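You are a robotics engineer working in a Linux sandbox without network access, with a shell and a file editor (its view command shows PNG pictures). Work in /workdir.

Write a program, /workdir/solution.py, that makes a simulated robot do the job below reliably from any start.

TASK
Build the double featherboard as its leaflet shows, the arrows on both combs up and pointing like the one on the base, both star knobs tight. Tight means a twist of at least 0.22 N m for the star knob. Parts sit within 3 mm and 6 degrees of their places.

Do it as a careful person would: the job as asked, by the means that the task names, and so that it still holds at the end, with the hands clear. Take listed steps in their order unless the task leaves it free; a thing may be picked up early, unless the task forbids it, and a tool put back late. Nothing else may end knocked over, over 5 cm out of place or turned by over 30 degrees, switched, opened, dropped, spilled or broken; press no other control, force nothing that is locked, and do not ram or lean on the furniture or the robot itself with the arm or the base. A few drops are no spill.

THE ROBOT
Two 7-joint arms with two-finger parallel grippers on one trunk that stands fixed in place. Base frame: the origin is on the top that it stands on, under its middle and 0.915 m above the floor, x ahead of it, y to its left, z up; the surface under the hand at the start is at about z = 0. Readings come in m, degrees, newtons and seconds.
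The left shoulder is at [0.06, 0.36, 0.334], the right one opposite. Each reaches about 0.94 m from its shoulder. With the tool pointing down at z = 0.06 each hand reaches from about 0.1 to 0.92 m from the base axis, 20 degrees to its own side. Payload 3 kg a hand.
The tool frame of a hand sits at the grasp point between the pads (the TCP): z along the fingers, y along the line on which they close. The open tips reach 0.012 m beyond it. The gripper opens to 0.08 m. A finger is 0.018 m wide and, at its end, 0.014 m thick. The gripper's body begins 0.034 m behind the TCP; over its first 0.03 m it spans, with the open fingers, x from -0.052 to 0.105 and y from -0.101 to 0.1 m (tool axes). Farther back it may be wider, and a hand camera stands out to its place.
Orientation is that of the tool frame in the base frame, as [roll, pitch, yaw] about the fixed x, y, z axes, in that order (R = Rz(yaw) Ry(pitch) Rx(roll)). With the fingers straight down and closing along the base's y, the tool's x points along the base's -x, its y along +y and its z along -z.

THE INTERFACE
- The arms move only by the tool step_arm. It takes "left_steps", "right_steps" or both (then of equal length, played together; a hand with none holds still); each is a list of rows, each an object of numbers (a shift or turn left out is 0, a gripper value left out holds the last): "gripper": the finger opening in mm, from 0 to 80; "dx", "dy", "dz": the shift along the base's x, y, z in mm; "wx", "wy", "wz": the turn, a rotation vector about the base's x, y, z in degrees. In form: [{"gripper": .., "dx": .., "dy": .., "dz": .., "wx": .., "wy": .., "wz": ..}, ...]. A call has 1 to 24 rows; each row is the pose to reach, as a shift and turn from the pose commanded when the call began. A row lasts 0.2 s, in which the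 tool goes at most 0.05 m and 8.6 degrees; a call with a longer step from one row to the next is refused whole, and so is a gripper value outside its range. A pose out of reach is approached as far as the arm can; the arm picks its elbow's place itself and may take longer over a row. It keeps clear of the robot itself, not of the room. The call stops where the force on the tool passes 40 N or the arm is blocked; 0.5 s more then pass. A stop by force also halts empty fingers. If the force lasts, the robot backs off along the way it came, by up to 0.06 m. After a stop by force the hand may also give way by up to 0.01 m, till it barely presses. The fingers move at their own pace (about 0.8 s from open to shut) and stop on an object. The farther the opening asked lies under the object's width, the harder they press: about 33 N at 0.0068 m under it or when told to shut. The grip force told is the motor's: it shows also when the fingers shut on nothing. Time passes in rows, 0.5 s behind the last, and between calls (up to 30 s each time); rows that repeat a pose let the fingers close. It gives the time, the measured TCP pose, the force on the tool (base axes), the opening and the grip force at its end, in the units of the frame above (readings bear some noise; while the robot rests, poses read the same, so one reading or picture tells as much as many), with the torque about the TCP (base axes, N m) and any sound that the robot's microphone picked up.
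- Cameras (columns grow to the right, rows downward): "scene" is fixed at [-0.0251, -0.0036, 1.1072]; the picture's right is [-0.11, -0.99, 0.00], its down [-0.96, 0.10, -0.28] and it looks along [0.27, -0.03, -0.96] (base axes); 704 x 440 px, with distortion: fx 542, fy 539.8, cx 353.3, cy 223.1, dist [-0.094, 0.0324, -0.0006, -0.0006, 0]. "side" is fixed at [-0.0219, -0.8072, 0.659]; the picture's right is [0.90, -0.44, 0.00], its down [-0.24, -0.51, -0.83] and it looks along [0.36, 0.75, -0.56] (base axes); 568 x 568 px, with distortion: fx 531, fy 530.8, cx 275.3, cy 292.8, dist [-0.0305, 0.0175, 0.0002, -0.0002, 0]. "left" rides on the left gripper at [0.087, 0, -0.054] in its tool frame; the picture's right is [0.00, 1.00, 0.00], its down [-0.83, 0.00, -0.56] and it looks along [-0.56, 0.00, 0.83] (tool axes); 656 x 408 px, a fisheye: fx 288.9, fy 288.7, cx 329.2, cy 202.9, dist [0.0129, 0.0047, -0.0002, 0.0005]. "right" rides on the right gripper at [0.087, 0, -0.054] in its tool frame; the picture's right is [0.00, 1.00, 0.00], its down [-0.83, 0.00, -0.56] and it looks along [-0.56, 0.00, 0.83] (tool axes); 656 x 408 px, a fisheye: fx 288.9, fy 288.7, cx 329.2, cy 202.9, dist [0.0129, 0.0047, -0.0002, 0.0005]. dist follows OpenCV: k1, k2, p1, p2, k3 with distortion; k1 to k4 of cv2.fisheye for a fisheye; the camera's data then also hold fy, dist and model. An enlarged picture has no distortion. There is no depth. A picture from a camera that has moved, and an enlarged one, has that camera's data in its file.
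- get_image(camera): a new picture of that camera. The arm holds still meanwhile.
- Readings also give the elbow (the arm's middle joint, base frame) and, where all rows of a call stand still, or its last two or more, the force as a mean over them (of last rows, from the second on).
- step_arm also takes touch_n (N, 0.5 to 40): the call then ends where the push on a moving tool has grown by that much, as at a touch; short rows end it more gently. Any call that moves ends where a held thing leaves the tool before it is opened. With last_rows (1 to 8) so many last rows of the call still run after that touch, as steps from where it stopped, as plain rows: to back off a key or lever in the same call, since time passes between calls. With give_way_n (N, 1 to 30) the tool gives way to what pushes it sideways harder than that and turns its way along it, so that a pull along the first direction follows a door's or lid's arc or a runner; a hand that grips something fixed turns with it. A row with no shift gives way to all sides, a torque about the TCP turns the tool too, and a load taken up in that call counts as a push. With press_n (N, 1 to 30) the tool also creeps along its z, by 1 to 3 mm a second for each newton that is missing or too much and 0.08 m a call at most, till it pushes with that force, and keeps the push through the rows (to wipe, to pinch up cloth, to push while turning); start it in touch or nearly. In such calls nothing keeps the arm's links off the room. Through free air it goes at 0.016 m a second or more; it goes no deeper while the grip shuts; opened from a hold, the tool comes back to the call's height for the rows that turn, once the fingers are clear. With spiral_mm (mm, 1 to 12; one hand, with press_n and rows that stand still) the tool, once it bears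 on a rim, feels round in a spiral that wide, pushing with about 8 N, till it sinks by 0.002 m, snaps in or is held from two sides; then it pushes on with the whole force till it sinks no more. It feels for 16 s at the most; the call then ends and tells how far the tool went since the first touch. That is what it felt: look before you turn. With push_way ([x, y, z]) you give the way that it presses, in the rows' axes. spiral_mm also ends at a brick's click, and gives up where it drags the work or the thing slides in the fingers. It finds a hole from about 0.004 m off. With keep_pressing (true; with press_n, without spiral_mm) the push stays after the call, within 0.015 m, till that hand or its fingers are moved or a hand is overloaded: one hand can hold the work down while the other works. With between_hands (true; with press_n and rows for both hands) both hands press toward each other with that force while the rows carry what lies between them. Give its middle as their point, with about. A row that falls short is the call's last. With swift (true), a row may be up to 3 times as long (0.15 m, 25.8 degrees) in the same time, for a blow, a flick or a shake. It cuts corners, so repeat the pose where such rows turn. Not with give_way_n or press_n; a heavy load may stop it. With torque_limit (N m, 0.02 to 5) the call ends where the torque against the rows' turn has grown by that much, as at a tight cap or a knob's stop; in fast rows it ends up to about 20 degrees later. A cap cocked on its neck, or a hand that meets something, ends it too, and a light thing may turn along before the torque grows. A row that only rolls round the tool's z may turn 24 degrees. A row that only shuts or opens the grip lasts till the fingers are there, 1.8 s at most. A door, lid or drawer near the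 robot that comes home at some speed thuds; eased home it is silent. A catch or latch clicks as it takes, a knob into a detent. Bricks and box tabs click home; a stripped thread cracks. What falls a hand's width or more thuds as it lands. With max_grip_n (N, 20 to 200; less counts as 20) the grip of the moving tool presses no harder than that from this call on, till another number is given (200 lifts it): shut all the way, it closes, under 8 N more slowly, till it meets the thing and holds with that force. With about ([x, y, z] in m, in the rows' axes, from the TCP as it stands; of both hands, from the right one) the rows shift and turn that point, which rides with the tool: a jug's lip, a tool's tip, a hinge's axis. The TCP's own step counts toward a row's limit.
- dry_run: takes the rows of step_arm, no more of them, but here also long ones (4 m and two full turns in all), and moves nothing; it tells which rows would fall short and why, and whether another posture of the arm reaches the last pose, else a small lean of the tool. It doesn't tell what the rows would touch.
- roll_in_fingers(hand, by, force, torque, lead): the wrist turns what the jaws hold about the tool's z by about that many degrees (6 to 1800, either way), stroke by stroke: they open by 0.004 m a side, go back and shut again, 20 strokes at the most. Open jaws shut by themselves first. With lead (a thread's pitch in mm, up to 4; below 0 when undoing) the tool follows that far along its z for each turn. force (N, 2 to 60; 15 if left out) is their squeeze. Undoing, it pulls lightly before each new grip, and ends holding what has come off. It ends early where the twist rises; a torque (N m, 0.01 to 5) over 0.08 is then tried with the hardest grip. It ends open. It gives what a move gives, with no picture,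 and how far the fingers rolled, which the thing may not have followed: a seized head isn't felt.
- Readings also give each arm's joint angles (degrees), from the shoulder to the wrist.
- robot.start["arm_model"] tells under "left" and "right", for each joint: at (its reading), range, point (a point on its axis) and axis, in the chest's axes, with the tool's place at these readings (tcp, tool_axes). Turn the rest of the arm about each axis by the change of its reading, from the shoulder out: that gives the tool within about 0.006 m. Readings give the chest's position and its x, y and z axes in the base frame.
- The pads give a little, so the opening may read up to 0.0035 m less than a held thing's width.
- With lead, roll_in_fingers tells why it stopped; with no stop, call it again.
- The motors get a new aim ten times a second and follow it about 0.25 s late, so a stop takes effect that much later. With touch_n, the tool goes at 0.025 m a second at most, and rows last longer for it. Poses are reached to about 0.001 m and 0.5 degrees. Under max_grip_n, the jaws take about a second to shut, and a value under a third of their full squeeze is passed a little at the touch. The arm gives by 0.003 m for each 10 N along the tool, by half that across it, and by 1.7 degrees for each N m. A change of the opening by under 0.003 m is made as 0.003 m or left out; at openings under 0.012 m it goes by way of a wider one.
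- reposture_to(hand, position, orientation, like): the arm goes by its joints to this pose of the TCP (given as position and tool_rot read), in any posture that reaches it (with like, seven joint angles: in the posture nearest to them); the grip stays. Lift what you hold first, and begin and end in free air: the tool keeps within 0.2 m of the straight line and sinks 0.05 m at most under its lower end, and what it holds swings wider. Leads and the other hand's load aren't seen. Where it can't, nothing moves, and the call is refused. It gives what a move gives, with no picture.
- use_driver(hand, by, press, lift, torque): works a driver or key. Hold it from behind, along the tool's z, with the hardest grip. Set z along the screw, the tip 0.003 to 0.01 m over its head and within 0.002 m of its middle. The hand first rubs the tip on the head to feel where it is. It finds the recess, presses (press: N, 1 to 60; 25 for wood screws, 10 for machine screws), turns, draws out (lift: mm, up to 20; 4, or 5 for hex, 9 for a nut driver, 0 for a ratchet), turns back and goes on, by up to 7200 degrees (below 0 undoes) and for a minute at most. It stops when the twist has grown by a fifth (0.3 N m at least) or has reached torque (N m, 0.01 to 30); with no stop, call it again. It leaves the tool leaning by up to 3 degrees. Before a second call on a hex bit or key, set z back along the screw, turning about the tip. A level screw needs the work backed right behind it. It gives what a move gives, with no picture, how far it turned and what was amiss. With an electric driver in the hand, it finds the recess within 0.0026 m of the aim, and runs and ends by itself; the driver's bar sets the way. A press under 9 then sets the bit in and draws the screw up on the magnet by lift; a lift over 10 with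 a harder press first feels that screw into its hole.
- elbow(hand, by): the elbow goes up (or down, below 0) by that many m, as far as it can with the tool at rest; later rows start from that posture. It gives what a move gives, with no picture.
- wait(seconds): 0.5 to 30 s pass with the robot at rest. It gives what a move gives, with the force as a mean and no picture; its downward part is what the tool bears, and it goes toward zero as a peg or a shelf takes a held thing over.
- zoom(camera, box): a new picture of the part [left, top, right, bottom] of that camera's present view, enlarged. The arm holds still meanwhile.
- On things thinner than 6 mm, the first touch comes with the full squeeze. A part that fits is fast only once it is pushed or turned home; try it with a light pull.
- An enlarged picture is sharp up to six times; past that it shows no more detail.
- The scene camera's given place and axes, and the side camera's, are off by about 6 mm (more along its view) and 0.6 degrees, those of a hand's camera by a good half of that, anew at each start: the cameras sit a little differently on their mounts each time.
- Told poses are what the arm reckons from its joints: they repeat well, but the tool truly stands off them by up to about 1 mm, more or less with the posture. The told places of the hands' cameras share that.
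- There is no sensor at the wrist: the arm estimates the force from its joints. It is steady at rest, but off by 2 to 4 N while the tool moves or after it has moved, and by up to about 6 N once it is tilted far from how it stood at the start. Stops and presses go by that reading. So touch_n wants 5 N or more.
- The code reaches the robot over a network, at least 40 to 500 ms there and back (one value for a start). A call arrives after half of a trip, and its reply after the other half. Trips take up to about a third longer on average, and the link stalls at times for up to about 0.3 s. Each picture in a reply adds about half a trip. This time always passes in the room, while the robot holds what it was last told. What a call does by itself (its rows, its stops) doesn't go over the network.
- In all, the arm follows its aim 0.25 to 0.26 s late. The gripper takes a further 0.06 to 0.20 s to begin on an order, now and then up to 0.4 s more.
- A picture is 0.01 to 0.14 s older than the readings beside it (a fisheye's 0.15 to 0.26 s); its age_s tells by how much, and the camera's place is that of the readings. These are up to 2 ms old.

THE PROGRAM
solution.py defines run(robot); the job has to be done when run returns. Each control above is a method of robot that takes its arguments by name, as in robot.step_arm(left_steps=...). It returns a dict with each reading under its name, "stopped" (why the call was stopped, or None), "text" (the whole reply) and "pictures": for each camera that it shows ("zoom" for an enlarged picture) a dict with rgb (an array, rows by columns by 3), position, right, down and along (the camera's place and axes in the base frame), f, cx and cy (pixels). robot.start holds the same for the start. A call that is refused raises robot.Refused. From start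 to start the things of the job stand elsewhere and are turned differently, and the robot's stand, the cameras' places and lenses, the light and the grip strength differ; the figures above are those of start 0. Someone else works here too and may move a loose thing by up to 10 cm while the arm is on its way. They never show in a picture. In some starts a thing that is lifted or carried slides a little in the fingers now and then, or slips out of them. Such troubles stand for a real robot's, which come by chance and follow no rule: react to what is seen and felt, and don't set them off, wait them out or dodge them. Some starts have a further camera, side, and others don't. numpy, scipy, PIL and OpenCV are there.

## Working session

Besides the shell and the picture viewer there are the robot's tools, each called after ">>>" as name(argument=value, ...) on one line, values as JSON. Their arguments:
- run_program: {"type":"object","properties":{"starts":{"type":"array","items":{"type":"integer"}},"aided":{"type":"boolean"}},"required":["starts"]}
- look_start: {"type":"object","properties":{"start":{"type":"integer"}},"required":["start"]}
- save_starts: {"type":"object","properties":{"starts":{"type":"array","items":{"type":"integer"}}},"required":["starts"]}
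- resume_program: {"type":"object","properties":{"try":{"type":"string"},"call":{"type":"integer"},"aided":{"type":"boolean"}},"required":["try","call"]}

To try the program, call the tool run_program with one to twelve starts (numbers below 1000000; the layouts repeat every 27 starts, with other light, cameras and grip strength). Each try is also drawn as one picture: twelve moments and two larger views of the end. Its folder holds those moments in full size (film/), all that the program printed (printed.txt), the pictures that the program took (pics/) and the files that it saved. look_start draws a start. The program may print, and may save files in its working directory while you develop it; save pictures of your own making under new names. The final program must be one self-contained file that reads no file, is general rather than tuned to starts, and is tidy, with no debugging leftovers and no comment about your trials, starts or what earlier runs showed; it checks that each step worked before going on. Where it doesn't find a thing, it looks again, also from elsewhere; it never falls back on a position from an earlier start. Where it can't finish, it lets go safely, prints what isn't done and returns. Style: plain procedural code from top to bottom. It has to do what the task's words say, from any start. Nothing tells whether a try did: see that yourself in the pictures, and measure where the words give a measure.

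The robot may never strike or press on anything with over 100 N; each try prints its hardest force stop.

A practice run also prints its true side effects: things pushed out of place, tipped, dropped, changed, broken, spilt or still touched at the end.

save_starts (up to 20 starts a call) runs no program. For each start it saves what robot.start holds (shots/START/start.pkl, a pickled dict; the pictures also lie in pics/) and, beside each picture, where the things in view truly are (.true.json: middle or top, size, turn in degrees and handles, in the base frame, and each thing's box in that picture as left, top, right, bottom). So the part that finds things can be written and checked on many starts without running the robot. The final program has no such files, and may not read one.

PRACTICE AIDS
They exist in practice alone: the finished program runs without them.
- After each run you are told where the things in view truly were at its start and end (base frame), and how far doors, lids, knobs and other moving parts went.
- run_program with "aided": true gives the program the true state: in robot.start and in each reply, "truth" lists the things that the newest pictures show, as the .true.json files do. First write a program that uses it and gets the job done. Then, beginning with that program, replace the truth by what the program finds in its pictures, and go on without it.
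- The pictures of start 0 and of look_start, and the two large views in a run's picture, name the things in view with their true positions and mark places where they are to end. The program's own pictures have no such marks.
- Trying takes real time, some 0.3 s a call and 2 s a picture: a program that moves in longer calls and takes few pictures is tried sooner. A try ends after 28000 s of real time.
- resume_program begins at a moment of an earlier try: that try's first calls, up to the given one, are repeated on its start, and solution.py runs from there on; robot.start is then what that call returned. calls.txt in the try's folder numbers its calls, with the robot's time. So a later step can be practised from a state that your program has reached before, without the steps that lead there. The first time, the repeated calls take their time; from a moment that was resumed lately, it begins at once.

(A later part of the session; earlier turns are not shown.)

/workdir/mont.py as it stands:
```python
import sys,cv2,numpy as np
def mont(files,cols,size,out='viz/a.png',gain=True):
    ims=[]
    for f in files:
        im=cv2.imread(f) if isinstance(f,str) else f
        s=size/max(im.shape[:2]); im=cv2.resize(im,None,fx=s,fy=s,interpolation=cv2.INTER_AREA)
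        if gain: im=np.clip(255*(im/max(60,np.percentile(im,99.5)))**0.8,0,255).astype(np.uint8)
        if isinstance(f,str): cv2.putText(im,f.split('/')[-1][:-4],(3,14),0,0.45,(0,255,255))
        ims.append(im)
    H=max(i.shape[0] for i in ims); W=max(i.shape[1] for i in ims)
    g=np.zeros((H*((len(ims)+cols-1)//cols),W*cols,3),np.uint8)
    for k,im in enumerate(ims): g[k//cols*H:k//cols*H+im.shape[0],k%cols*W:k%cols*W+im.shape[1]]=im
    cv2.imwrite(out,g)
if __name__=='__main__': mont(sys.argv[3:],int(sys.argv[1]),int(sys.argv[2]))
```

>>> run_program(starts=[54,29])

```text
start 54: the program ran to its end; ended at 1212 s after 660 calls; force stops 5, the hardest at 60 N; side effects: none; picture: runs/022_start54/film.png
truly, at the start (base frame, m): maple featherboard comb middle [0.285, 0.234, 0.027], turned -90.0 degrees; aluminium spacer middle [0.45, -0.34, 0.022], turned -113.0 degrees; brass washer middle [0.27, -0.235, 0.021], turned 180.0 degrees; maple featherboard comb middle [0.415, 0.234, 0.027], turned -90.0 degrees; aluminium spacer middle [0.311, -0.369, 0.022], turned -108.0 degrees; brass washer middle [0.36, -0.235, 0.021], turned 180.0 degrees; star knob middle [0.211, -0.208, 0.024], turned -163.0 degrees; star knob middle [0.367, -0.086, 0.024], turned 94.0 degrees; ear defenders middle [0.58, -0.516, 0.041], turned -90.0 degrees; fixings box latch middle [0.464, -0.691, 0.141], turned to 0.0 degrees (shut 0.0, open 100.0); steel bench weight middle [0.32, -0.641, 0.101], turned -90.0 degrees; dowel box lid middle [0.32, -0.641, 0.068], turned -96.0 degrees; hinge middle [0.53, -0.745, 0.093], turned -90.0 degrees; featherboard leaflet middle [0.638, 0.24, 0.133], turned -91.0 degrees; trivet leaflet middle [0.631, -0.2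, 0.133], turned -90.0 degrees; dowel box middle [0.32, -0.641, 0.03], turned -96.0 degrees
truly, at the end (base frame, m): maple featherboard comb middle [0.32, 0.036, 0.035], turned -87.0 degrees; aluminium spacer middle [0.3, 0.08, 0.052], turned -108.0 degrees; brass washer middle [0.306, -0.009, 0.077], turned -15.0 degrees; maple featherboard comb middle [0.314, 0.035, 0.069], turned -86.0 degrees; aluminium spacer middle [0.306, -0.01, 0.052], turned -162.0 degrees; brass washer middle [0.3, 0.08, 0.077], turned 154.0 degrees; star knob middle [0.21, -0.207, 0.024], turned -163.0 degrees; star knob middle [0.401, -0.159, 0.024], turned 60.0 degrees; fixings box latch middle [0.464, -0.691, 0.141], turned to 0.0 degrees (shut 0.0, open 100.0); steel bench weight middle [0.32, -0.641, 0.101], turned -90.0 degrees; ear defenders middle [0.58, -0.516, 0.041], turned -90.0 degrees; dowel box lid middle [0.32, -0.641, 0.068], turned -96.0 degrees; featherboard leaflet middle [0.638, 0.24, 0.133], turned -91.0 degrees; trivet leaflet middle [0.631, -0.2, 0.133], turned -90.0 degrees; dowel box middle [0.32, -0.641, 0.03], turned -96.0 degrees; hinge middle [0.53, -0.745, 0.093], turned -90.0 degrees
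truly, parts that move: fixings box latch turns from 0 (shut) to 100 (open) degrees: 0 at the start, 0 to 0 on the way, 0 at the end
step_arm stopped in row 2 (left hand): the held thing left the tool; the commanded pose is now the measured one
At the second washer: a washer slipped out of the left hand
[1076] scan left [0.3782 0.0517 0.012 ] [('knob', [402, -158, 24], 2, 0.68), ('knob', [212, -207, 24], 0, 0.76), ('washer', [379, 51, 13], 0, 0.9)]
[1095] scan left [0.3508 0.1914 0.012 ] [('knob', [402, -158, 24], 2, 0.68), ('knob', [212, -207, 24], 0, 0.76), ('base', [281, 32, 28], 0, 0.41), ('washer', [379, 51, 13], 2, 0.87)]
[1125] base left 0.21 at [0.2988 0.0354 0.0124] moved [-5.3  2.1  0.5] yaw 3.5
[1125] inspect left second washer 0.10 False off [-0.5008 -0.1831 -0.1023] tilt 0.2 yaw -0.0
At the second washer: no hand can take the washer at [0.379 0.051 0.012]
[1128] scan left [0.3791 0.0508 0.012 ] [('knob', [402, -158, 24], 2, 0.68), ('knob', [212, -207, 24], 0, 0.76), ('base', [281, 35, 28], 0, 0.49), ('washer', [379, 51, 13], 0, 0.91)]
[1143] base left 0.21 at [0.2988 0.0361 0.0124] moved [-5.4 -0.1  0.4] yaw 3.5
[1143] inspect left second washer 0.09 False off [-0.3429  0.3621 -0.0687] tilt 0.1 yaw -0.0
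[1143] plan left washer plan_fitting lean 10 yaw 0 cost 148 235
[1146] hover left washer 0.74 then 0.74 colour True at [0.3787 0.0513 0.013 ] moved [-0.6283  0.1627 -0.2219] tilt 0
[1156] grasp left washer True opening 0.0223 off [-0.1  0.6 -0.7]
[1158] base left 0.19 at [0.2995 0.0354 0.012 ] moved [-4.6 -0.9 -0. ] yaw 3.4
At the second washer: the base is not where it was
[1160] held left washer 0.19 0.79 shift [-1.7  0.3 -0.8] turn [0.0316 0.4353 0.0214]
[1160] put down left washer tilt 2 at [ 0.3008 -0.1586  0.0133] lean 8
[1176] scan left [0.3042 0.0362 0.012 ] [('knob', [402, -158, 24], 2, 0.68), ('knob', [212, -207, 24], 0, 0.76), ('washer', [301, -158, 13], 1, 1.0), ('base', [281, 34, 28], 0, 0.57)]
[1189] base left 0.20 at [0.2986 0.0355 0.0121] moved [-5.3 -0.4  0.3] yaw 3.8
[1189] inspect left second washer 0.12 False off [-0.1512 -0.2275 -0.009 ] tilt 0.0 yaw -0.0
[1189] plan left washer plan_fitting lean 0 yaw 30 cost 112 212
[1193] hover left washer 0.85 then 0.83 colour True at [ 0.3024 -0.1579  0.013 ] moved [ 0.9  0.5 -0.1] tilt 0
[1204] grasp left washer True opening 0.0229 off [-0.1  0.6 -2.2]
At the second washer: a washer slipped out of the left hand
Stopping: the second washer kept going wrong
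Not done: the second washer is not fitted, the first knob is not fitted, the second knob is not fitted, the first knob is not tight, the second knob is not tight

start 29: the program ran to its end; ended at 1188 s after 609 calls; force stops 0; side effects: none; picture: runs/022_start29/film.png
truly, at the start (base frame, m): maple featherboard comb middle [0.285, 0.234, 0.027], turned -90.0 degrees; aluminium spacer middle [0.488, 0.09, 0.022], turned -10.0 degrees; brass washer middle [0.27, -0.235, 0.021], turned 180.0 degrees; maple featherboard comb middle [0.415, 0.234, 0.027], turned -90.0 degrees; aluminium spacer middle [0.379, 0.124, 0.022], turned 119.0 degrees; brass washer middle [0.36, -0.235, 0.021], turned 180.0 degrees; star knob middle [0.304, -0.286, 0.024], turned -104.0 degrees; star knob middle [0.419, -0.235, 0.024], turned -52.0 degrees; trivet leaflet middle [0.631, -0.2, 0.133], turned -90.0 degrees; featherboard leaflet middle [0.631, 0.24, 0.133], turned -90.0 degrees; ear defenders middle [0.58, -0.516, 0.041], turned -90.0 degrees; blue kit board middle [0.36, 0.0, 0.01], turned -90.0 degrees; featherboard base middle [0.287, 0.0, 0.051], turned -90.0 degrees
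truly, at the end (base frame, m): maple featherboard comb middle [0.325, -0.001, 0.035], turned -90.0 degrees; aluminium spacer middle [0.309, -0.045, 0.052], turned -41.0 degrees; brass washer middle [0.31, 0.045, 0.08], turned -168.0 degrees; maple featherboard comb middle [0.325, 0.0, 0.068], turned -90.0 degrees; aluminium spacer middle [0.309, 0.045, 0.052], turned 105.0 degrees; brass washer middle [0.361, -0.163, 0.013], turned 88.0 degrees; star knob middle [0.304, -0.286, 0.024], turned -104.0 degrees; star knob middle [0.419, -0.235, 0.024], turned -52.0 degrees; fixings box latch middle [0.464, -0.691, 0.141], turned to 0.0 degrees (shut 0.0, open 100.0); steel bench weight middle [0.32, -0.641, 0.101], turned -90.0 degrees; ear defenders middle [0.58, -0.516, 0.041], turned -90.0 degrees; dowel box lid middle [0.32, -0.641, 0.068], turned -96.0 degrees; featherboard leaflet middle [0.631, 0.24, 0.133], turned -90.0 degrees; trivet leaflet middle [0.631, -0.2, 0.133], turned -90.0 degrees; dowel box middle [0.32, -0.641, 0.03], turned -96.0 degrees
truly, parts that move: fixings box latch turns from 0 (shut) to 100 (open) degrees: 0 at the start, 0 to 0 on the way, 0 at the end
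-0.0005  0.0119] moved [-0.057   0.2421  0.0457] yaw -0.6
[1048] inspect left second washer 0.10 False off [0.2684 0.1566 0.0403] tilt 0.1 yaw 0.0
[1048] plan left washer plan_fitting lean 0 yaw 0 cost 108 181
[1052] hover left washer 0.85 then 0.80 colour True at [ 0.2715 -0.0797  0.029 ] moved [-0.1  0.8 -0.1] tilt 0
[1064] grasp left washer True opening 0.0228 off [-0.2  1.1 -2.3]
[1068] base left 0.10 at [0.3138 0.0015 0.0121] moved [4.4 2.  0.2] yaw -0.1
At the second washer: the base is not where it was
[1070] held left washer 0.80 0.80 shift [-0.6866  0.4684  0.4498] turn [ 0.225   0.6549 -0.0101]
[1070] put down left washer tilt 1 at [ 0.3589 -0.1608  0.0131] lean 0
[1086] scan left [ 0.3094 -0.0005  0.012 ] [('knob', [303, -287, 24], 1, 0.62), ('knob', [418, -236, 24], 0, 0.56), ('base', [286, -1, 28], 0, 0.6), ('washer', [358, -162, 13], 1, 0.87)]
[1099] base left 0.60 at [ 0.3094 -0.0004  0.012 ] moved [0.1746 0.619  0.3009] yaw -0.5
[1099] inspect left second washer 0.10 False off [1.9 0.4 1.2] tilt 5.9 yaw 0.0
[1099] plan right washer plan_fitting lean 0 yaw -45 cost 116 212
[1107] hover right washer 0.85 then 0.83 colour True at [ 0.3583 -0.161   0.013 ] moved [0.5 1.  0.1] tilt 0
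[1107] plan right washer plan_fitting lean 0 yaw 45 cost 111 206
[1112] hover right washer 0.86 then 0.86 colour True at [ 0.3585 -0.1621  0.013 ] moved [ 0.2 -1.   0. ] tilt 0
[1112] plan right washer plan_fitting lean 0 yaw -15 cost 110 201
[1116] hover right washer 0.86 then 0.85 colour True at [ 0.3581 -0.1611  0.013 ] moved [-0.4  1.  -0. ] tilt 0
[1131] grasp right washer True opening 0.0228 off [-0.1 -0.4 -2.1]
[1142] base right 0.11 at [0.3132 0.0015 0.0121] moved [3.8 1.9 0.1] yaw -0.8
At the second washer: the base is not where it was
[1144] held right washer 0.81 0.81 shift [ 0.3416 -0.0719  0.0491] turn [ 0.1668  0.0408 -0.0004]
[1144] put down right washer tilt 0 at [ 0.3589 -0.1608  0.013 ] lean 0
[1172] scan left [ 0.3094 -0.0004  0.012 ] [('knob', [303, -287, 24], 1, 0.62), ('knob', [418, -236, 24], 0, 0.56), ('base', [286, -1, 28], 0, 0.6), ('washer', [360, -164, 13], 1, 0.87)]
[1183] base left 0.61 at [ 0.3094 -0.0003  0.012 ] moved [0.0556 0.5595 0.1947] yaw -0.4
[1183] inspect left second washer 0.09 False off [4.7 0.4 2.6] tilt 17.7 yaw -0.0
Stopping: the second washer kept going wrong
Not done: the second washer is not fitted, the first knob is not fitted, the second knob is not fitted, the first knob is not tight, the second knob is not tight
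```

```bash
cd /workdir; grep -v "^\[[0-9]*\] \(over\|fitting\|plan\)" runs/022_start29/printed.txt | cut -c1-200 | head -90
```

```text
[5] scan left [0.331 0.19  0.012] [('comb', [414, 234, 26], 180, 0.58), ('comb', [284, 234, 25], 3, 0.76), ('base', [286, -1, 28], 0, 0.5), ('spacer', [379, 122, 22], 9, 0.9), ('spacer', [487, 89, 22]
[28] scan right [ 0.3318 -0.2525  0.012 ] [('comb', [414, 234, 26], 180, 0.58), ('comb', [284, 234, 25], 3, 0.76), ('base', [286, -1, 28], 0, 0.5), ('spacer', [379, 122, 22], 9, 0.9), ('spacer', [487,
[44] hover right comb 0.76 then 0.76 colour True at [0.2847 0.2341 0.0269] moved [ 1.  -0.   1.9] tilt 0
[55] grasp right comb True opening 0.0553 off [-0.2378 -0.4781  0.3012]
[59] base right 0.42 at [ 0.3103 -0.0007  0.0116] moved [ 1.6  0.4 -0.4] yaw -0.1
[59] held right comb 0.61 0.61 shift [-0.5  0.1  0.8] turn [0.2076 0.4096 0.0022]
[68] lowered [ 0.3 -0.4 71. ] None
[74] seated [-0.   0.2 15.6] goal 0.016 None
[74] base right 0.51 at [ 0.3096 -0.001   0.012 ] moved [-0.7 -0.2  0.4] yaw -0.2
[74] held right comb 0.58 0.58 shift [ 0.5  0.3 -0.7] turn [ 0.0144 -0.0868  0.0806]
[74] centre [ 0.4 -0.1 15.8] -0.206650889261226
[80] base right 0.44 at [ 0.3098 -0.001   0.0121] moved [ 0.2347 -0.0097  0.1559] yaw -0.2
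[80] inspect right lower comb 0.73 True off [ 0.3 -0.2  2.3] tilt 10.3 yaw -0.0
[87] hover left spacer 0.85 then 0.79 colour True at [0.3774 0.1247 0.022 ] moved [-1.2  2.9  0.1] tilt 0
[93] hover left spacer 0.90 then 0.87 colour True at [0.378 0.124 0.022] moved [ 0.5767 -0.6173  0.0011] tilt 0
[103] grasp left spacer True opening 0.0209 off [ 0.3518 -0.593   0.0138]
At the first spacer: a spacer slipped out of the left hand
[112] scan left [0.3775 0.1246 0.012 ] [('knob', [303, -287, 24], 3, 0.79), ('washer', [359, -235, 21], 0, 0.75), ('knob', [419, -235, 24], 4, 0.55), ('washer', [269, -235, 21], 0, 0.92), ('comb', [41
[130] base left 0.41 at [ 0.3128 -0.      0.0126] moved [3.4 2.8 0.8] yaw -0.3
[130] inspect left first spacer 0.11 False off [2.4 0.3 1.5] tilt 5.2 yaw -0.0
[135] hover left spacer 0.90 then 0.87 colour True at [0.3791 0.1182 0.022 ] moved [ 0.1314  0.575  -0.1389] tilt 0
[146] grasp left spacer True opening 0.0209 off [0.  0.1 1.2]
[151] base left 0.29 at [ 0.313  -0.0003  0.0122] moved [ 0.1596 -0.2418 -0.3518] yaw -0.3
[151] held left spacer 0.70 0.70 shift [-0.2295  0.4531  0.5399] turn [ 0.2296  0.1972 -0.0071]
[159] lowered [-0.1 45.  77.6] stopped in row 7 (left hand): the force on the tool changed by as much as was asked; the commanded pose now lies on the row's line, as far along as the tool got
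[168] STOP step_arm stopped in row 3 (left hand): it sank and bears again, or is held from two sides; the commanded pose is now the measured one
[168] SPIRAL [-3.6 46.  28.9] ["left joints allow a turn about the tool's z of: [310.0, -110.0]", 'the left tool went since the first touch: [-0.0038, 0.0012, -0.0484]', 'stopped in row 3 (left hand):
[170] seated [-3.6 46.1 28.8] goal 0.03 None
[173] base left 0.47 at [0.3092 0.0003 0.0118] moved [-3.8  0.6 -0.4] yaw -0.0
[173] inspect left first spacer 0.65 True off [-0.0942  0.0173 -0.3142] tilt 0.5 yaw 0.0
[178] hover left spacer 0.89 then 0.84 colour True at [0.4872 0.09   0.022 ] moved [0.3 0.8 0.1] tilt 0
[187] grasp left spacer True opening 0.0209 off [ 0.2898 -0.161  -0.0833]
[191] base left 0.49 at [0.3098 0.0001 0.0115] moved [ 0.5745 -0.2034 -0.3415] yaw -0.2
[191] held left spacer 0.71 0.71 shift [-0.   0.5  1. ] turn [0.2135 0.0009 0.0016]
[199] lowered [  0.1 -44.8  70.2] None
[205] seated [ -0.5 -44.5  30.1] goal 0.032 None
[208] base left 0.47 at [ 0.3097 -0.0001  0.0117] moved [-0.0625 -0.2257  0.2446] yaw -0.3
[208] inspect left second spacer 0.73 True off [ 0.0342 -0.0014 -0.339 ] tilt 0.3 yaw 0.0
[216] hover left comb 0.72 then 0.72 colour True at [0.4132 0.2356 0.0261] moved [-1.1  1.5 -0.2] tilt 180
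[221] hover left comb 0.73 then 0.73 colour True at [0.4132 0.2353 0.0258] moved [ 0.0058 -0.2632 -0.2625] tilt 179
[225] hover left comb 0.73 then 0.73 colour True at [0.4134 0.2355 0.026 ] moved [0.1331 0.1363 0.1974] tilt 180
[237] grasp left comb True opening 0.0554 off [ 0.0862  0.4634 -0.4362]
[252] held left comb 0.28 0.60 shift [-2.8  0.7 -1.4] turn [ 0.1 -0.2 -0.9]
[260] grasp right comb True opening 0.0553 off [-0.2995  0.3391  0.104 ]
[273] base right 0.36 at [ 0.3098 -0.0013  0.0116] moved [ 0.1 -1.2 -0.1] yaw -0.3
[273] held right comb 0.58 0.58 shift [-0.9 -0.1 -0.2] turn [ 0.1762 -0.3461  0.3525]
[282] lowered [-1.1  0.1 71. ] None
[286] seated [-0.8 -0.  54.6] goal 0.05 stopped in row 4 (right hand): the force on the tool changed by as much as was asked; the commanded pose now lies on the row's line, as far along as the tool go
[286] base right 0.38 at [ 0.3095 -0.0008  0.0119] moved [-0.2714  0.5096  0.2878] yaw -0.2
[286] held right comb 0.58 0.58 shift [ 0.2601  0.4516 -0.2415] turn [ 0.2649 -0.1113  0.0431]
[286] centre [-1.  -0.8 54.4] -0.0457394257473613
[290] base right 0.53 at [ 0.3101 -0.0015  0.0124] moved [ 0.5 -0.7  0.5] yaw -0.2
[290] inspect right upper comb 0.71 True off [-1.2  0.5  4.2] tilt 20.5 yaw 0.0
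[301] hover left washer 0.73 then 0.68 colour True at [ 0.2689 -0.2345  0.021 ] moved [-0.1723  0.6684 -0.1363] tilt 0
[311] grasp left washer True opening 0.0223 off [-0.5903 -0.2456  0.3104]
[317] base left 0.38 at [ 0.3093 -0.0004  0.0117] moved [-0.8  1.1 -0.7] yaw -0.0
[317] held left washer 0.77 0.77 shift [-0.2609 -0.4634  0.5522] turn [-0.6937  0.5809  0.0274]
[326] lowered [-0.5 45.6 70.9] None
[328] seated [-0.5 45.6 67.8] goal 0.07 None
[330] base left 0.50 at [0.3093 0.0003 0.0117] moved [ 0.   0.7 -0. ] yaw 0.1
[330] inspect left first washer 0.35 True off [1.2 0.1 1.1] tilt 6.0 yaw 0.0
[336] hover right washer 0.73 then 0.73 colour True at [ 0.3593 -0.2348  0.021 ] moved [ 0.0324  0.5214 -0.0289] tilt 0
[347] grasp right washer True opening 0.0228 off [ 0.0342 -0.6087  0.2979]
[353] base right 0.17 at [0.3096 0.0022 0.012 ] moved [0.3 1.9 0.3] yaw 2.2
At the second washer: the base is not where it was
[355] held right washer 0.64 0.64 shift [-0.1109  0.0295 -0.651 ] turn [-1.1 -0.4 -0. ]
[355] put down right washer tilt 1 at [ 0.3589 -0.1608  0.0132] lean 0
[376] scan left [0.3093 0.0003 0.012 ] [('knob', [303, -287, 24], 3, 0.79), ('knob', [419, -235, 24], 4, 0.55), ('base', [286, 0, 28], 0, 0.47), ('washer', [358, -161, 13], 1, 0.88)]
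[391] base left 0.60 at [ 0.3094 -0.0006  0.0119] moved [ 0.2984 -0.4974  0.0421] yaw -0.4
[391] inspect left second washer 0.11 False off [0.4225 0.1958 0.0627] tilt 0.1 yaw 0.0
[399] hover right washer 0.85 then 0.83 colour True at [ 0.3585 -0.1605  0.013 ] moved [0.5235 0.5876 0.0784] tilt 0
[404] hover right washer 0.87 then 0.86 colour True at [ 0.3587 -0.1616  0.013 ] moved [ 0.2 -1.1  0. ] tilt 0
[409] hover right washer 0.87 then 0.85 colour True at [ 0.3585 -0.1605  0.013 ] moved [-0.2  1.  -0. ] tilt 0
[423] grasp right washer True opening 0.0223 off [-0.3  0.5 -2. ]
[434] base right 0.10 at [0.3132 0.0013 0.0121] moved [3.7 1.8 0.2] yaw -0.9
At the second washer: the base is not where it was
[437] held right washer 0.80 0.80 shift [ 0.7 -0.   0.3] turn [ 0.1122  0.3512 -0.0026]
[437] put down right washer tilt 0 at [ 0.3589 -0.1608  0.0131] lean 0
[464] scan left [ 0.3094 -0.0006  0.012 ] [('knob', [303, -287, 24], 3, 0.79), ('knob', [419, -235, 24], 4, 0.55), ('base', [286, -1, 28], 0, 0.63), ('washer', [358, -162, 13], 1, 0.87)]
[478] base left 0.57 at [ 0.3093 -0.0003  0.012 ] moved [-0.1  0.7  0.3] yaw -0.5
[478] inspect left second washer 0.09 False off [0.4604 0.0911 0.0677] tilt 0.1 yaw 0.0
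[488] hover right washer 0.85 then 0.84 colour True at [ 0.3588 -0.161   0.013 ] moved [0.6 0.8 0.1] tilt 0
[493] hover right washer 0.85 then 0.84 colour True at [ 0.3587 -0.1617  0.013 ] moved [-0.1 -0.7  0. ] tilt 0
[497] hover right washer 0.84 then 0.82 colour True at [ 0.3583 -0.1612  0.013 ] moved [-0.3708  0.5217 -0.0086] tilt 0
[512] grasp right washer True opening 0.0223 off [-0.8 -0.4 -2.1]
[524] base right 0.10 at [0.3131 0.0015 0.0121] moved [3.8 1.7 0.1] yaw -1.1
At the second washer: the base is not where it was
[526] held right washer 0.79 0.79 shift [-0.0147 -0.0123  0.0626] turn [ 0.0293  0.3089 -0.0006]
[526] put down right washer tilt 0 at [ 0.3589 -0.1608  0.0131] lean 0
[551] scan left [ 0.3093 -0.0003  0.012 ] [('knob', [303, -287, 24], 3, 0.79), ('knob', [419, -235, 24], 4, 0.55), ('base', [286, -1, 28], 0, 0.61), ('washer', [358, -162, 13], 1, 0.87)]
```

```bash
cd /workdir; grep -v "^\[[0-9]*\] \(over\|fitting\|plan\|hover\)" runs/022_start54/printed.txt | cut -c1-210 | head -150
```

```text
[4] scan left [0.347 0.186 0.012] [('comb', [415, 235, 27], 178, 0.58), ('comb', [285, 236, 25], 3, 0.74), ('base', [287, 1, 28], 0, 0.54)]
[22] scan right [ 0.3489 -0.2499  0.012 ] [('comb', [415, 235, 27], 178, 0.58), ('comb', [285, 236, 25], 3, 0.74), ('base', [287, 1, 28], 0, 0.54), ('spacer', [312, -368, 22], 0, 0.77), ('spacer', [451, -339, 2
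[52] grasp right knob True opening 0.0353 off [-0.3697 -0.1344 -0.2065]
[54] held right knob 0.47 0.55 shift [0.4489 0.3626 0.533 ] turn [ 0.0795 -0.3116  0.1531]
[54] put down right knob tilt 0 at [ 0.4008 -0.1586  0.0241] lean 0
[76] grasp right comb True opening 0.0554 off [ 0.3549 -0.3969 -0.5327]
[80] base right 0.53 at [0.3097 0.001  0.0119] moved [-0.8  0.3 -0.1] yaw 0.2
[80] held right comb 0.73 0.73 shift [-0.1589  0.2242  0.4269] turn [ 0.291   0.0727 -0.1536]
[87] lowered [ 0.3  0.4 71. ] None
[93] seated [-0.   0.6 15.6] goal 0.016 None
[93] base right 0.55 at [0.3094 0.0004 0.0119] moved [-0.2729 -0.6466  0.026 ] yaw 0.2
[93] held right comb 0.65 0.65 shift [ 0.5419 -0.044  -0.0516] turn [ 0.035   0.0735 -0.0088]
[93] centre [ 0.3  0.7 15.5] 0.16603000698901396
[97] base right 0.46 at [0.3093 0.0008 0.0119] moved [-0.108   0.4316 -0.0275] yaw 0.0
[97] inspect right lower comb 0.78 True off [0.5 0.4 1.9] tilt 9.8 yaw 0.0
[121] grasp right spacer True opening 0.0211 off [-0.5059  0.5318 -0.1867]
[124] base right 0.46 at [0.3094 0.0006 0.0116] moved [ 0.1199 -0.1945 -0.2407] yaw 0.3
[124] held right spacer 0.88 0.88 shift [ 0.3336 -0.5247  0.0048] turn [-0.0635 -0.3679 -0.0016]
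[130] lowered [ 0.1 44.3 71.1] None
[135] seated [-0.4 44.6 30.2] goal 0.032 None
[138] base right 0.48 at [0.3098 0.0006 0.0117] moved [ 0.3586 -0.0424  0.0863] yaw 0.3
[138] inspect right first spacer 0.73 True off [-0.6683 -0.094  -0.1944] tilt 0.2 yaw -0.0
[163] grasp left spacer True opening 0.0214 off [-0.1 -0.9 -0.1]
[168] base left 0.33 at [0.31   0.0003 0.0117] moved [ 0.2425 -0.263  -0.0284] yaw -0.3
[168] held left spacer 0.78 0.78 shift [0.2 0.1 0.8] turn [-0.3324 -0.2003 -0.0047]
[174] lowered [  0.1 -45.1  72.2] None
[179] seated [ -0.6 -44.8  30. ] goal 0.032 None
[182] base left 0.42 at [0.3092 0.0008 0.0117] moved [-0.8  0.5 -0. ] yaw -0.2
[182] inspect left second spacer 0.65 True off [0.2061 0.1248 0.0983] tilt 0.2 yaw 0.0
[210] grasp left comb True opening 0.0554 off [-0.0387 -0.4963  0.5322]
[222] held left comb 0.51 0.59 shift [ 0.6  0.7 -1.5] turn [ 0.0577 -0.2119 -0.2492]
[229] grasp right comb True opening 0.0554 off [-0.0542 -0.2851  0.4949]
[238] base right 0.43 at [0.3096 0.0005 0.0117] moved [ 0.4645 -0.3003  0.0328] yaw 0.0
[238] held right comb 0.74 0.74 shift [-0.2087  0.2245 -0.1993] turn [ 0.3111 -0.2153  0.3267]
[246] lowered [-1.7  0.2 70.8] None
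[250] seated [-1.   0.9 50.1] goal 0.05 None
[250] base right 0.65 at [0.309  0.0009 0.0118] moved [-0.6367  0.355   0.0844] yaw 0.2
[250] held right comb 0.68 0.68 shift [0.1104 0.234  0.3364] turn [-0.0274 -0.0614 -0.0656]
[250] centre [-0.6  0.4 49.7] 0.08137651090625864
[253] base right 0.54 at [0.309  0.0012 0.0116] moved [ 0.0411  0.3368 -0.1735] yaw 0.1
[253] inspect right upper comb 0.73 True off [0.9 0.6 2.8] tilt 14.3 yaw -0.0
[269] grasp left washer True opening 0.0234 off [0.6575 0.5946 0.0065]
[274] base left 0.16 at [0.3131 0.0011 0.0122] moved [ 4.1 -0.1  0.5] yaw 0.7
At the first washer: the base is not where it was
[276] held left washer 0.64 0.64 shift [-0.   0.4  0.8] turn [ 0.1973 -0.6696  0.0145]
[276] put down left washer tilt 1 at [0.3758 0.1347 0.0131] lean 0
[284] STOP step_arm stopped in row 18 (left hand): the force on the tool passed its limit at 40 N (the readings are from after the stop); the commanded pose is now the me
[292] scan left [0.309  0.0012 0.012 ] [('washer', [361, -235, 21], 0, 0.88), ('knob', [212, -208, 24], 1, 0.79), ('base', [287, 1, 28], 0, 0.37), ('knob', [401, -158, 24], 1, 0.52), ('washer', [377, 134, 13], 
[306] base left 0.38 at [0.3083 0.0016 0.0121] moved [-1.6  0.1  0.2] yaw -1.7
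[306] inspect left first washer 0.11 False off [1.5 0.3 1.1] tilt 5.9 yaw 0.0
[325] grasp right washer True opening 0.0227 off [-0.7  0.   0.7]
[332] base right 0.22 at [0.3129 0.0013 0.012 ] moved [ 4.6 -0.3 -0.1] yaw 0.8
At the first washer: the base is not where it was
[333] held right washer 0.82 0.82 shift [ 0.6037  0.2035 -0.1287] turn [ 0.0254 -0.245   0.0004]
[333] put down right washer tilt 0 at [ 0.3758 -0.3186  0.013 ] lean 0
[348] scan left [0.3083 0.0016 0.012 ] [('knob', [212, -208, 24], 1, 0.79), ('washer', [376, -319, 17], 0, 1.0), ('base', [287, 0, 28], 0, 0.57), ('knob', [401, -158, 24], 1, 0.55), ('washer', [377, 134, 13], 3
[362] base left 0.38 at [0.3116 0.0022 0.0122] moved [1.2 2.2 0.4] yaw -0.1
[362] inspect left first washer 0.10 False off [-0.3029  0.2628 -0.0685] tilt 0.1 yaw -0.0
[376] STOP step_arm stopped in row 5 (right hand): the force on the tool passed its limit at 40 N (the readings are from after the stop); the commanded pose is now the me
[377] grasp right washer True opening 0.0223 off [-0.1  0.5 -2.1]
[383] base right 0.24 at [0.3137 0.0012 0.012 ] moved [ 2.1 -1.  -0.2] yaw -0.0
At the first washer: the base is not where it was
[385] held right washer 0.77 0.77 shift [-0.4885 -0.2314 -0.0476] turn [ 0.0207 -0.138   0.0002]
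[385] put down right washer tilt 0 at [ 0.3758 -0.3186  0.013 ] lean 0
[401] scan left [0.3116 0.0022 0.012 ] [('knob', [212, -208, 24], 1, 0.79), ('washer', [376, -318, 13], 0, 1.0), ('base', [287, 2, 28], 0, 0.41), ('knob', [401, -158, 24], 1, 0.53), ('washer', [377, 134, 13], 1
[416] base left 0.37 at [0.3123 0.0016 0.0122] moved [2.2 0.  0.2] yaw -0.1
[416] inspect left first washer 0.10 False off [-0.1923 -0.0895 -0.0272] tilt 0.2 yaw -0.0
[431] grasp right washer True opening 0.0224 off [ 0.5  0.2 -2. ]
[437] base right 0.26 at [0.3134 0.0018 0.012 ] moved [ 1.1  0.2 -0.2] yaw 1.2
[437] held right washer 0.78 0.78 shift [0.6155 0.1491 0.1176] turn [-0.0936 -0.0366 -0.0002]
[443] lowered [ 0.3 44.8 78.3] stopped in row 6 (right hand): the force on the tool changed by as much as was asked; the commanded pose now lies on the row's line, as far along as the tool got
[450] STOP step_arm stopped in row 3 (right hand): it sank and bears again, or is held from two sides; the commanded pose is now the measured one
[450] SPIRAL [-4.4 44.8 64.1] ["right joints allow a turn about the tool's z of: [100.0, -310.0]", 'the right tool went since the first touch: [-0.0048, -0.0004, -0.0137]', 'stops so far: 2, the hardest at 40 N
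[451] seated [-4.4 44.8 64.1] goal 0.066 None
[454] base right 0.26 at [0.3129 0.0012 0.012 ] moved [-0.4856 -0.678   0.0886] yaw 0.8
[454] inspect right first washer 0.29 False off [-0.5935  0.2181 -0.3283] tilt 1.3 yaw -0.0
At the first washer: the first washer is not seen to sit in its place
[458] scan right [0.3123 0.0016 0.012 ] [('knob', [212, -208, 24], 1, 0.79), ('knob', [401, -158, 24], 0, 0.57), ('washer', [377, 134, 13], 1, 0.93)]
[482] scan left [0.3508 0.1914 0.012 ] [('knob', [212, -208, 24], 1, 0.79), ('knob', [401, -158, 24], 0, 0.57), ('washer', [377, 134, 13], 1, 0.93)]
[514] scan right [ 0.3508 -0.2486  0.012 ] [('washer', [377, 134, 13], 1, 0.93), ('knob', [402, -158, 24], 2, 0.69), ('knob', [212, -207, 24], 1, 0.78)]
[531] scan right [ 0.1758  0.0014 -0.    ] [('washer', [377, 134, 13], 1, 0.93), ('knob', [402, -158, 24], 2, 0.69), ('knob', [212, -207, 24], 1, 0.78), ('base', [290, 1, 28], 0, 0.37)]
[542] base right 0.36 at [0.3141 0.0014 0.0117] moved [ 0.7  0.7 -0.3] yaw -0.1
[542] inspect right first washer 0.23 False off [-2.4  0.  -0.5] tilt 0.4 yaw 0.0
[566] grasp left washer True opening 0.0224 off [-0.4 -0.3 -2.1]
[573] base left 0.18 at [0.313  0.0023 0.0119] moved [-1.1  0.9  0.3] yaw 1.4
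At the first washer: the base is not where it was
[575] held left washer 0.76 0.76 shift [0.8 0.3 0.5] turn [-0.4306 -0.1301 -0.0037]
[575] put down left washer tilt 0 at [0.3758 0.1347 0.0131] lean 0
[593] scan right [0.3141 0.0014 0.012 ] [('knob', [212, -207, 24], 1, 0.78), ('base', [287, 1, 28], 0, 0.63), ('knob', [402, -158, 24], 1, 0.57), ('washer', [376, 135, 13], 0, 0.9)]
[604] base right 0.60 at [0.3097 0.0014 0.0117] moved [-0.2968  0.4764  0.0065] yaw 0.4
[604] inspect right first washer 0.73 True off [0.8 0.1 1.6] tilt 10.7 yaw 0.0
[621] grasp left washer True opening 0.0229 off [-0.  -0.1 -2.4]
[626] base left 0.17 at [0.3136 0.0008 0.012 ] moved [ 3.9 -0.7  0.3] yaw 0.8
At the second washer: the base is not where it was
[627] held left washer 0.79 0.79 shift [0.3272 0.418  0.4912] turn [-0.0688 -0.192  -0.0009]
[627] put down left washer tilt 0 at [ 0.3758 -0.3186  0.013 ] lean 0
[647] scan right [0.3097 0.0014 0.012 ] [('knob', [212, -207, 24], 1, 0.78), ('washer', [376, -319, 13], 0, 1.0), ('base', [168, -53, 28], 0, 0.28), ('knob', [402, -158, 24], 0, 0.56)]
[675] base left 0.20 at [ 0.1389 -0.0507  0.012 ] moved [-6.5  2.3  0. ] yaw 179.9
[675] inspect left second washer 0.04 False off [3.2 0.1 2. ] tilt 12.0 yaw -0.0
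[695] grasp right washer True opening 0.0229 off [ 0.4  0.3 -2. ]
[705] base right 0.04 at [ 0.1353 -0.0611  0.0121] moved [-10.   -8.1   0.1] yaw -179.1
At the second washer: the base is not where it was
[706] held right washer 0.79 0.79 shift [0.3492 0.3695 0.0739] turn [ 0.507  -0.4672  0.0158]
[706] put down right washer tilt 1 at [0.3508 0.0014 0.0131] lean 0
[709] STOP reposture_to stopped (right hand): the force on the tool passed its limit at 40 N (the readings are from after the stop); the commanded pose is now the measured on
At the second washer: stopped (right hand): the force on the tool passed its limit at 40 N (the readings are from after the stop); the commanded pose is now the measured one
[710] held right washer 0.72 0.72 shift [ 0.2394 -0.363   0.2201] turn [ 0.0877 -0.0319  0.003 ]
[710] put down right washer tilt 1 at [0.3508 0.0547 0.0132] lean 0
[714] STOP step_arm stopped in row 3 (right hand): the force on the tool passed its limit at 40 N (the readings are from after the stop); the commanded pose is now the me
At the second washer: stopped in row 3 (right hand): the force on the tool passed its limit at 40 N (the readings are from after the stop); the commanded pose is now the measured one
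[716] held right washer 0.19 0.86 shift [-1.3 -0.1  0.8] turn [ 0.4  9.  -0.2]
[716] put down right washer tilt 1 at [0.3508 0.0547 0.0132] lean 8
[721] STOP step_arm stopped in row 4 (right hand): the force on the tool passed its limit at 60 N (the readings are from after the stop); the commanded pose is now the me
At the second washer: stopped in row 4 (right hand): the force on the tool passed its limit at 60 N (the readings are from after the stop); the commanded pose is now the measured one
[722] held right washer 0.83 0.83 shift [ 0.4332  0.4606 -0.5044] turn [ 0.1039  0.2578 -0.0637]
[722] put down right washer tilt 1 at [0.3758 0.0547 0.0133] lean 8
[735] scan left [ 0.1454 -0.053   0.012 ] [('knob', [402, -158, 24], 0, 0.56), ('washer', [378, 55, 42], 1, 1.0), ('base', [165, -57, 28], 0, 0.27), ('knob', [210, -206, 24], 0, 0.49)]
[749] base left 0.20 at [ 0.1393 -0.0518  0.012 ] moved [-2.8  5.4 -0. ] yaw 179.9
[749] inspect left second washer 0.04 False off [ 0.9 -0.2  1.1] tilt 6.0 yaw 0.0
[769] grasp left washer False opening 0.0413 off [ 1.  -1.7 27.7]
At the second washer: the left hand got no proper hold of a washer
[776] scan right [0.3784 0.0547 0.012 ] [('knob', [402, -158, 24], 0, 0.56), ('base', [165, -57, 28], 0, 0.27), ('knob', [210, -206, 24], 0, 0.49), ('washer', [380, 54, 13], 0, 0.97)]
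[806] grasp left washer False opening 0.0415 off [ 1.2 -1.4 27.8]
At the second washer: the left hand got no proper hold of a washer
[811] scan left [0.3803 0.0537 0.012 ] [('knob', [402, -158, 24], 0, 0.56), ('base', [165, -57, 28], 0, 0.27), ('knob', [210, -206, 24], 0, 0.49), ('washer', [380, 54, 13], 0, 0.89)]
[839] grasp left washer False opening 0.0416 off [ 1.1 -2.1 27.4]
At the second washer: the left hand got no proper hold of a washer
[845] scan left [0.3804 0.0537 0.012 ] [('knob', [402, -158, 24], 0, 0.56), ('base', [165, -57, 28], 0, 0.27), ('knob', [210, -206, 24], 0, 0.49)]
[862] scan left [0.3508 0.1914 0.012 ] [('knob', [402, -158, 24], 0, 0.56), ('base', [165, -57, 28], 0, 0.27), ('knob', [210, -206, 24], 0, 0.49)]
[891] scan right [ 0.3508 -0.2486  0.012 ] [('base', [169, -70, 28], 0, 0.36), ('knob', [402, -158, 24], 2, 0.68), ('knob', [212, -207, 24], 0, 0.76)]
[908] scan right [ 0.1758  0.0014 -0.    ] [('knob', [402, -158, 24], 2, 0.68), ('knob', [212, -207, 24], 0, 0.76), ('base', [281, 34, 28], 0, 0.54)]
[919] scan right [ 0.3258 -0.4986 -0.    ] [('knob', [402, -158, 24], 2, 0.68), ('knob', [212, -207, 24], 0, 0.76), ('base', [281, 34, 28], 0, 0.54)]
[925] scan left [0.3758 0.4514 0.    ] [('knob', [402, -158, 24], 2, 0.68), ('knob', [212, -207, 24], 0, 0.76), ('base', [281, 34, 28], 0, 0.54)]
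[942] scan right [0.3558 0.0014 0.012 ] [('knob', [402, -158, 24], 2, 0.68), ('knob', [212, -207, 24], 0, 0.76), ('base', [281, 37, 28], 0, 0.28), ('washer', [380, 54, 13], 1, 0.89)]
[966] grasp left washer True opening 0.0221 off [ 0.6 -0.1 -0.9]
[967] STOP step_arm stopped in row 2 (left hand): the held thing left the tool; the commanded pose is now the measured one
At the second washer: a washer slipped out of the left hand
[973] scan left [0.3796 0.0531 0.012 ] [('knob', [402, -158, 24], 2, 0.68), ('knob', [212, -207, 24], 0, 0.76), ('base', [281, 35, 28], 0, 0.48), ('washer', [381, 51, 13], 0, 0.9)]
[987] base left 0.18 at [0.2994 0.036  0.0122] moved [-4.6  0.   0.2] yaw 3.0
[987] inspect left second washer 0.10 False off [-0.2863 -0.1032 -0.0287] tilt 0.3 yaw 0.0
[1000] grasp left washer True opening 0.0221 off [ 0.1  0.2 -1. ]
[1001] STOP step_arm stopped in row 2 (left hand): the held thing left the tool; the commanded pose is now the measured one
At the second washer: a washer slipped out of the left hand
[1007] scan left [0.3804 0.0507 0.012 ] [('knob', [402, -158, 24], 2, 0.68), ('knob', [212, -207, 24], 0, 0.76), ('washer', [380, 51, 13], 0, 0.89)]
[1025] scan left [0.3508 0.1914 0.012 ] [('knob', [402, -158, 24], 2, 0.68), ('knob', [212, -207, 24], 0, 0.76), ('base', [281, 32, 28], 0, 0.4), ('washer', [380, 51, 13], 2, 0.86)]
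[1056] base left 0.22 at [0.2987 0.0354 0.0124] moved [-5.7  2.   0.4] yaw 3.5
[1056] inspect left second washer 0.10 False off [-0.5745 -0.0639 -0.1106] tilt 0.2 yaw 0.0
[1069] grasp left washer True opening 0.0221 off [ 0.0879 -0.1722 -0.482 ]
[1070] STOP step_arm stopped in row 2 (left hand): the held thing left the tool; the commanded pose is now the measured one
At the second washer: a washer slipped out of the left hand
```

```bash
cd /workdir; R=runs/022_start29; Q=runs/022_start54; ls $R/*base.pkl $Q/*base.pkl | wc -l; python3 mont.py 3 520 $R/v*_130_base.jpg $R/v*_151_base.jpg $R/v*_353_base.jpg $R/v*_434_base.jpg $R/v*_273_base.jpg $Q/v*_168_base.jpg $Q/v*_274_base.jpg $Q/v*_306_base.jpg $Q/v*_675_base.jpg
```

```text
66
```

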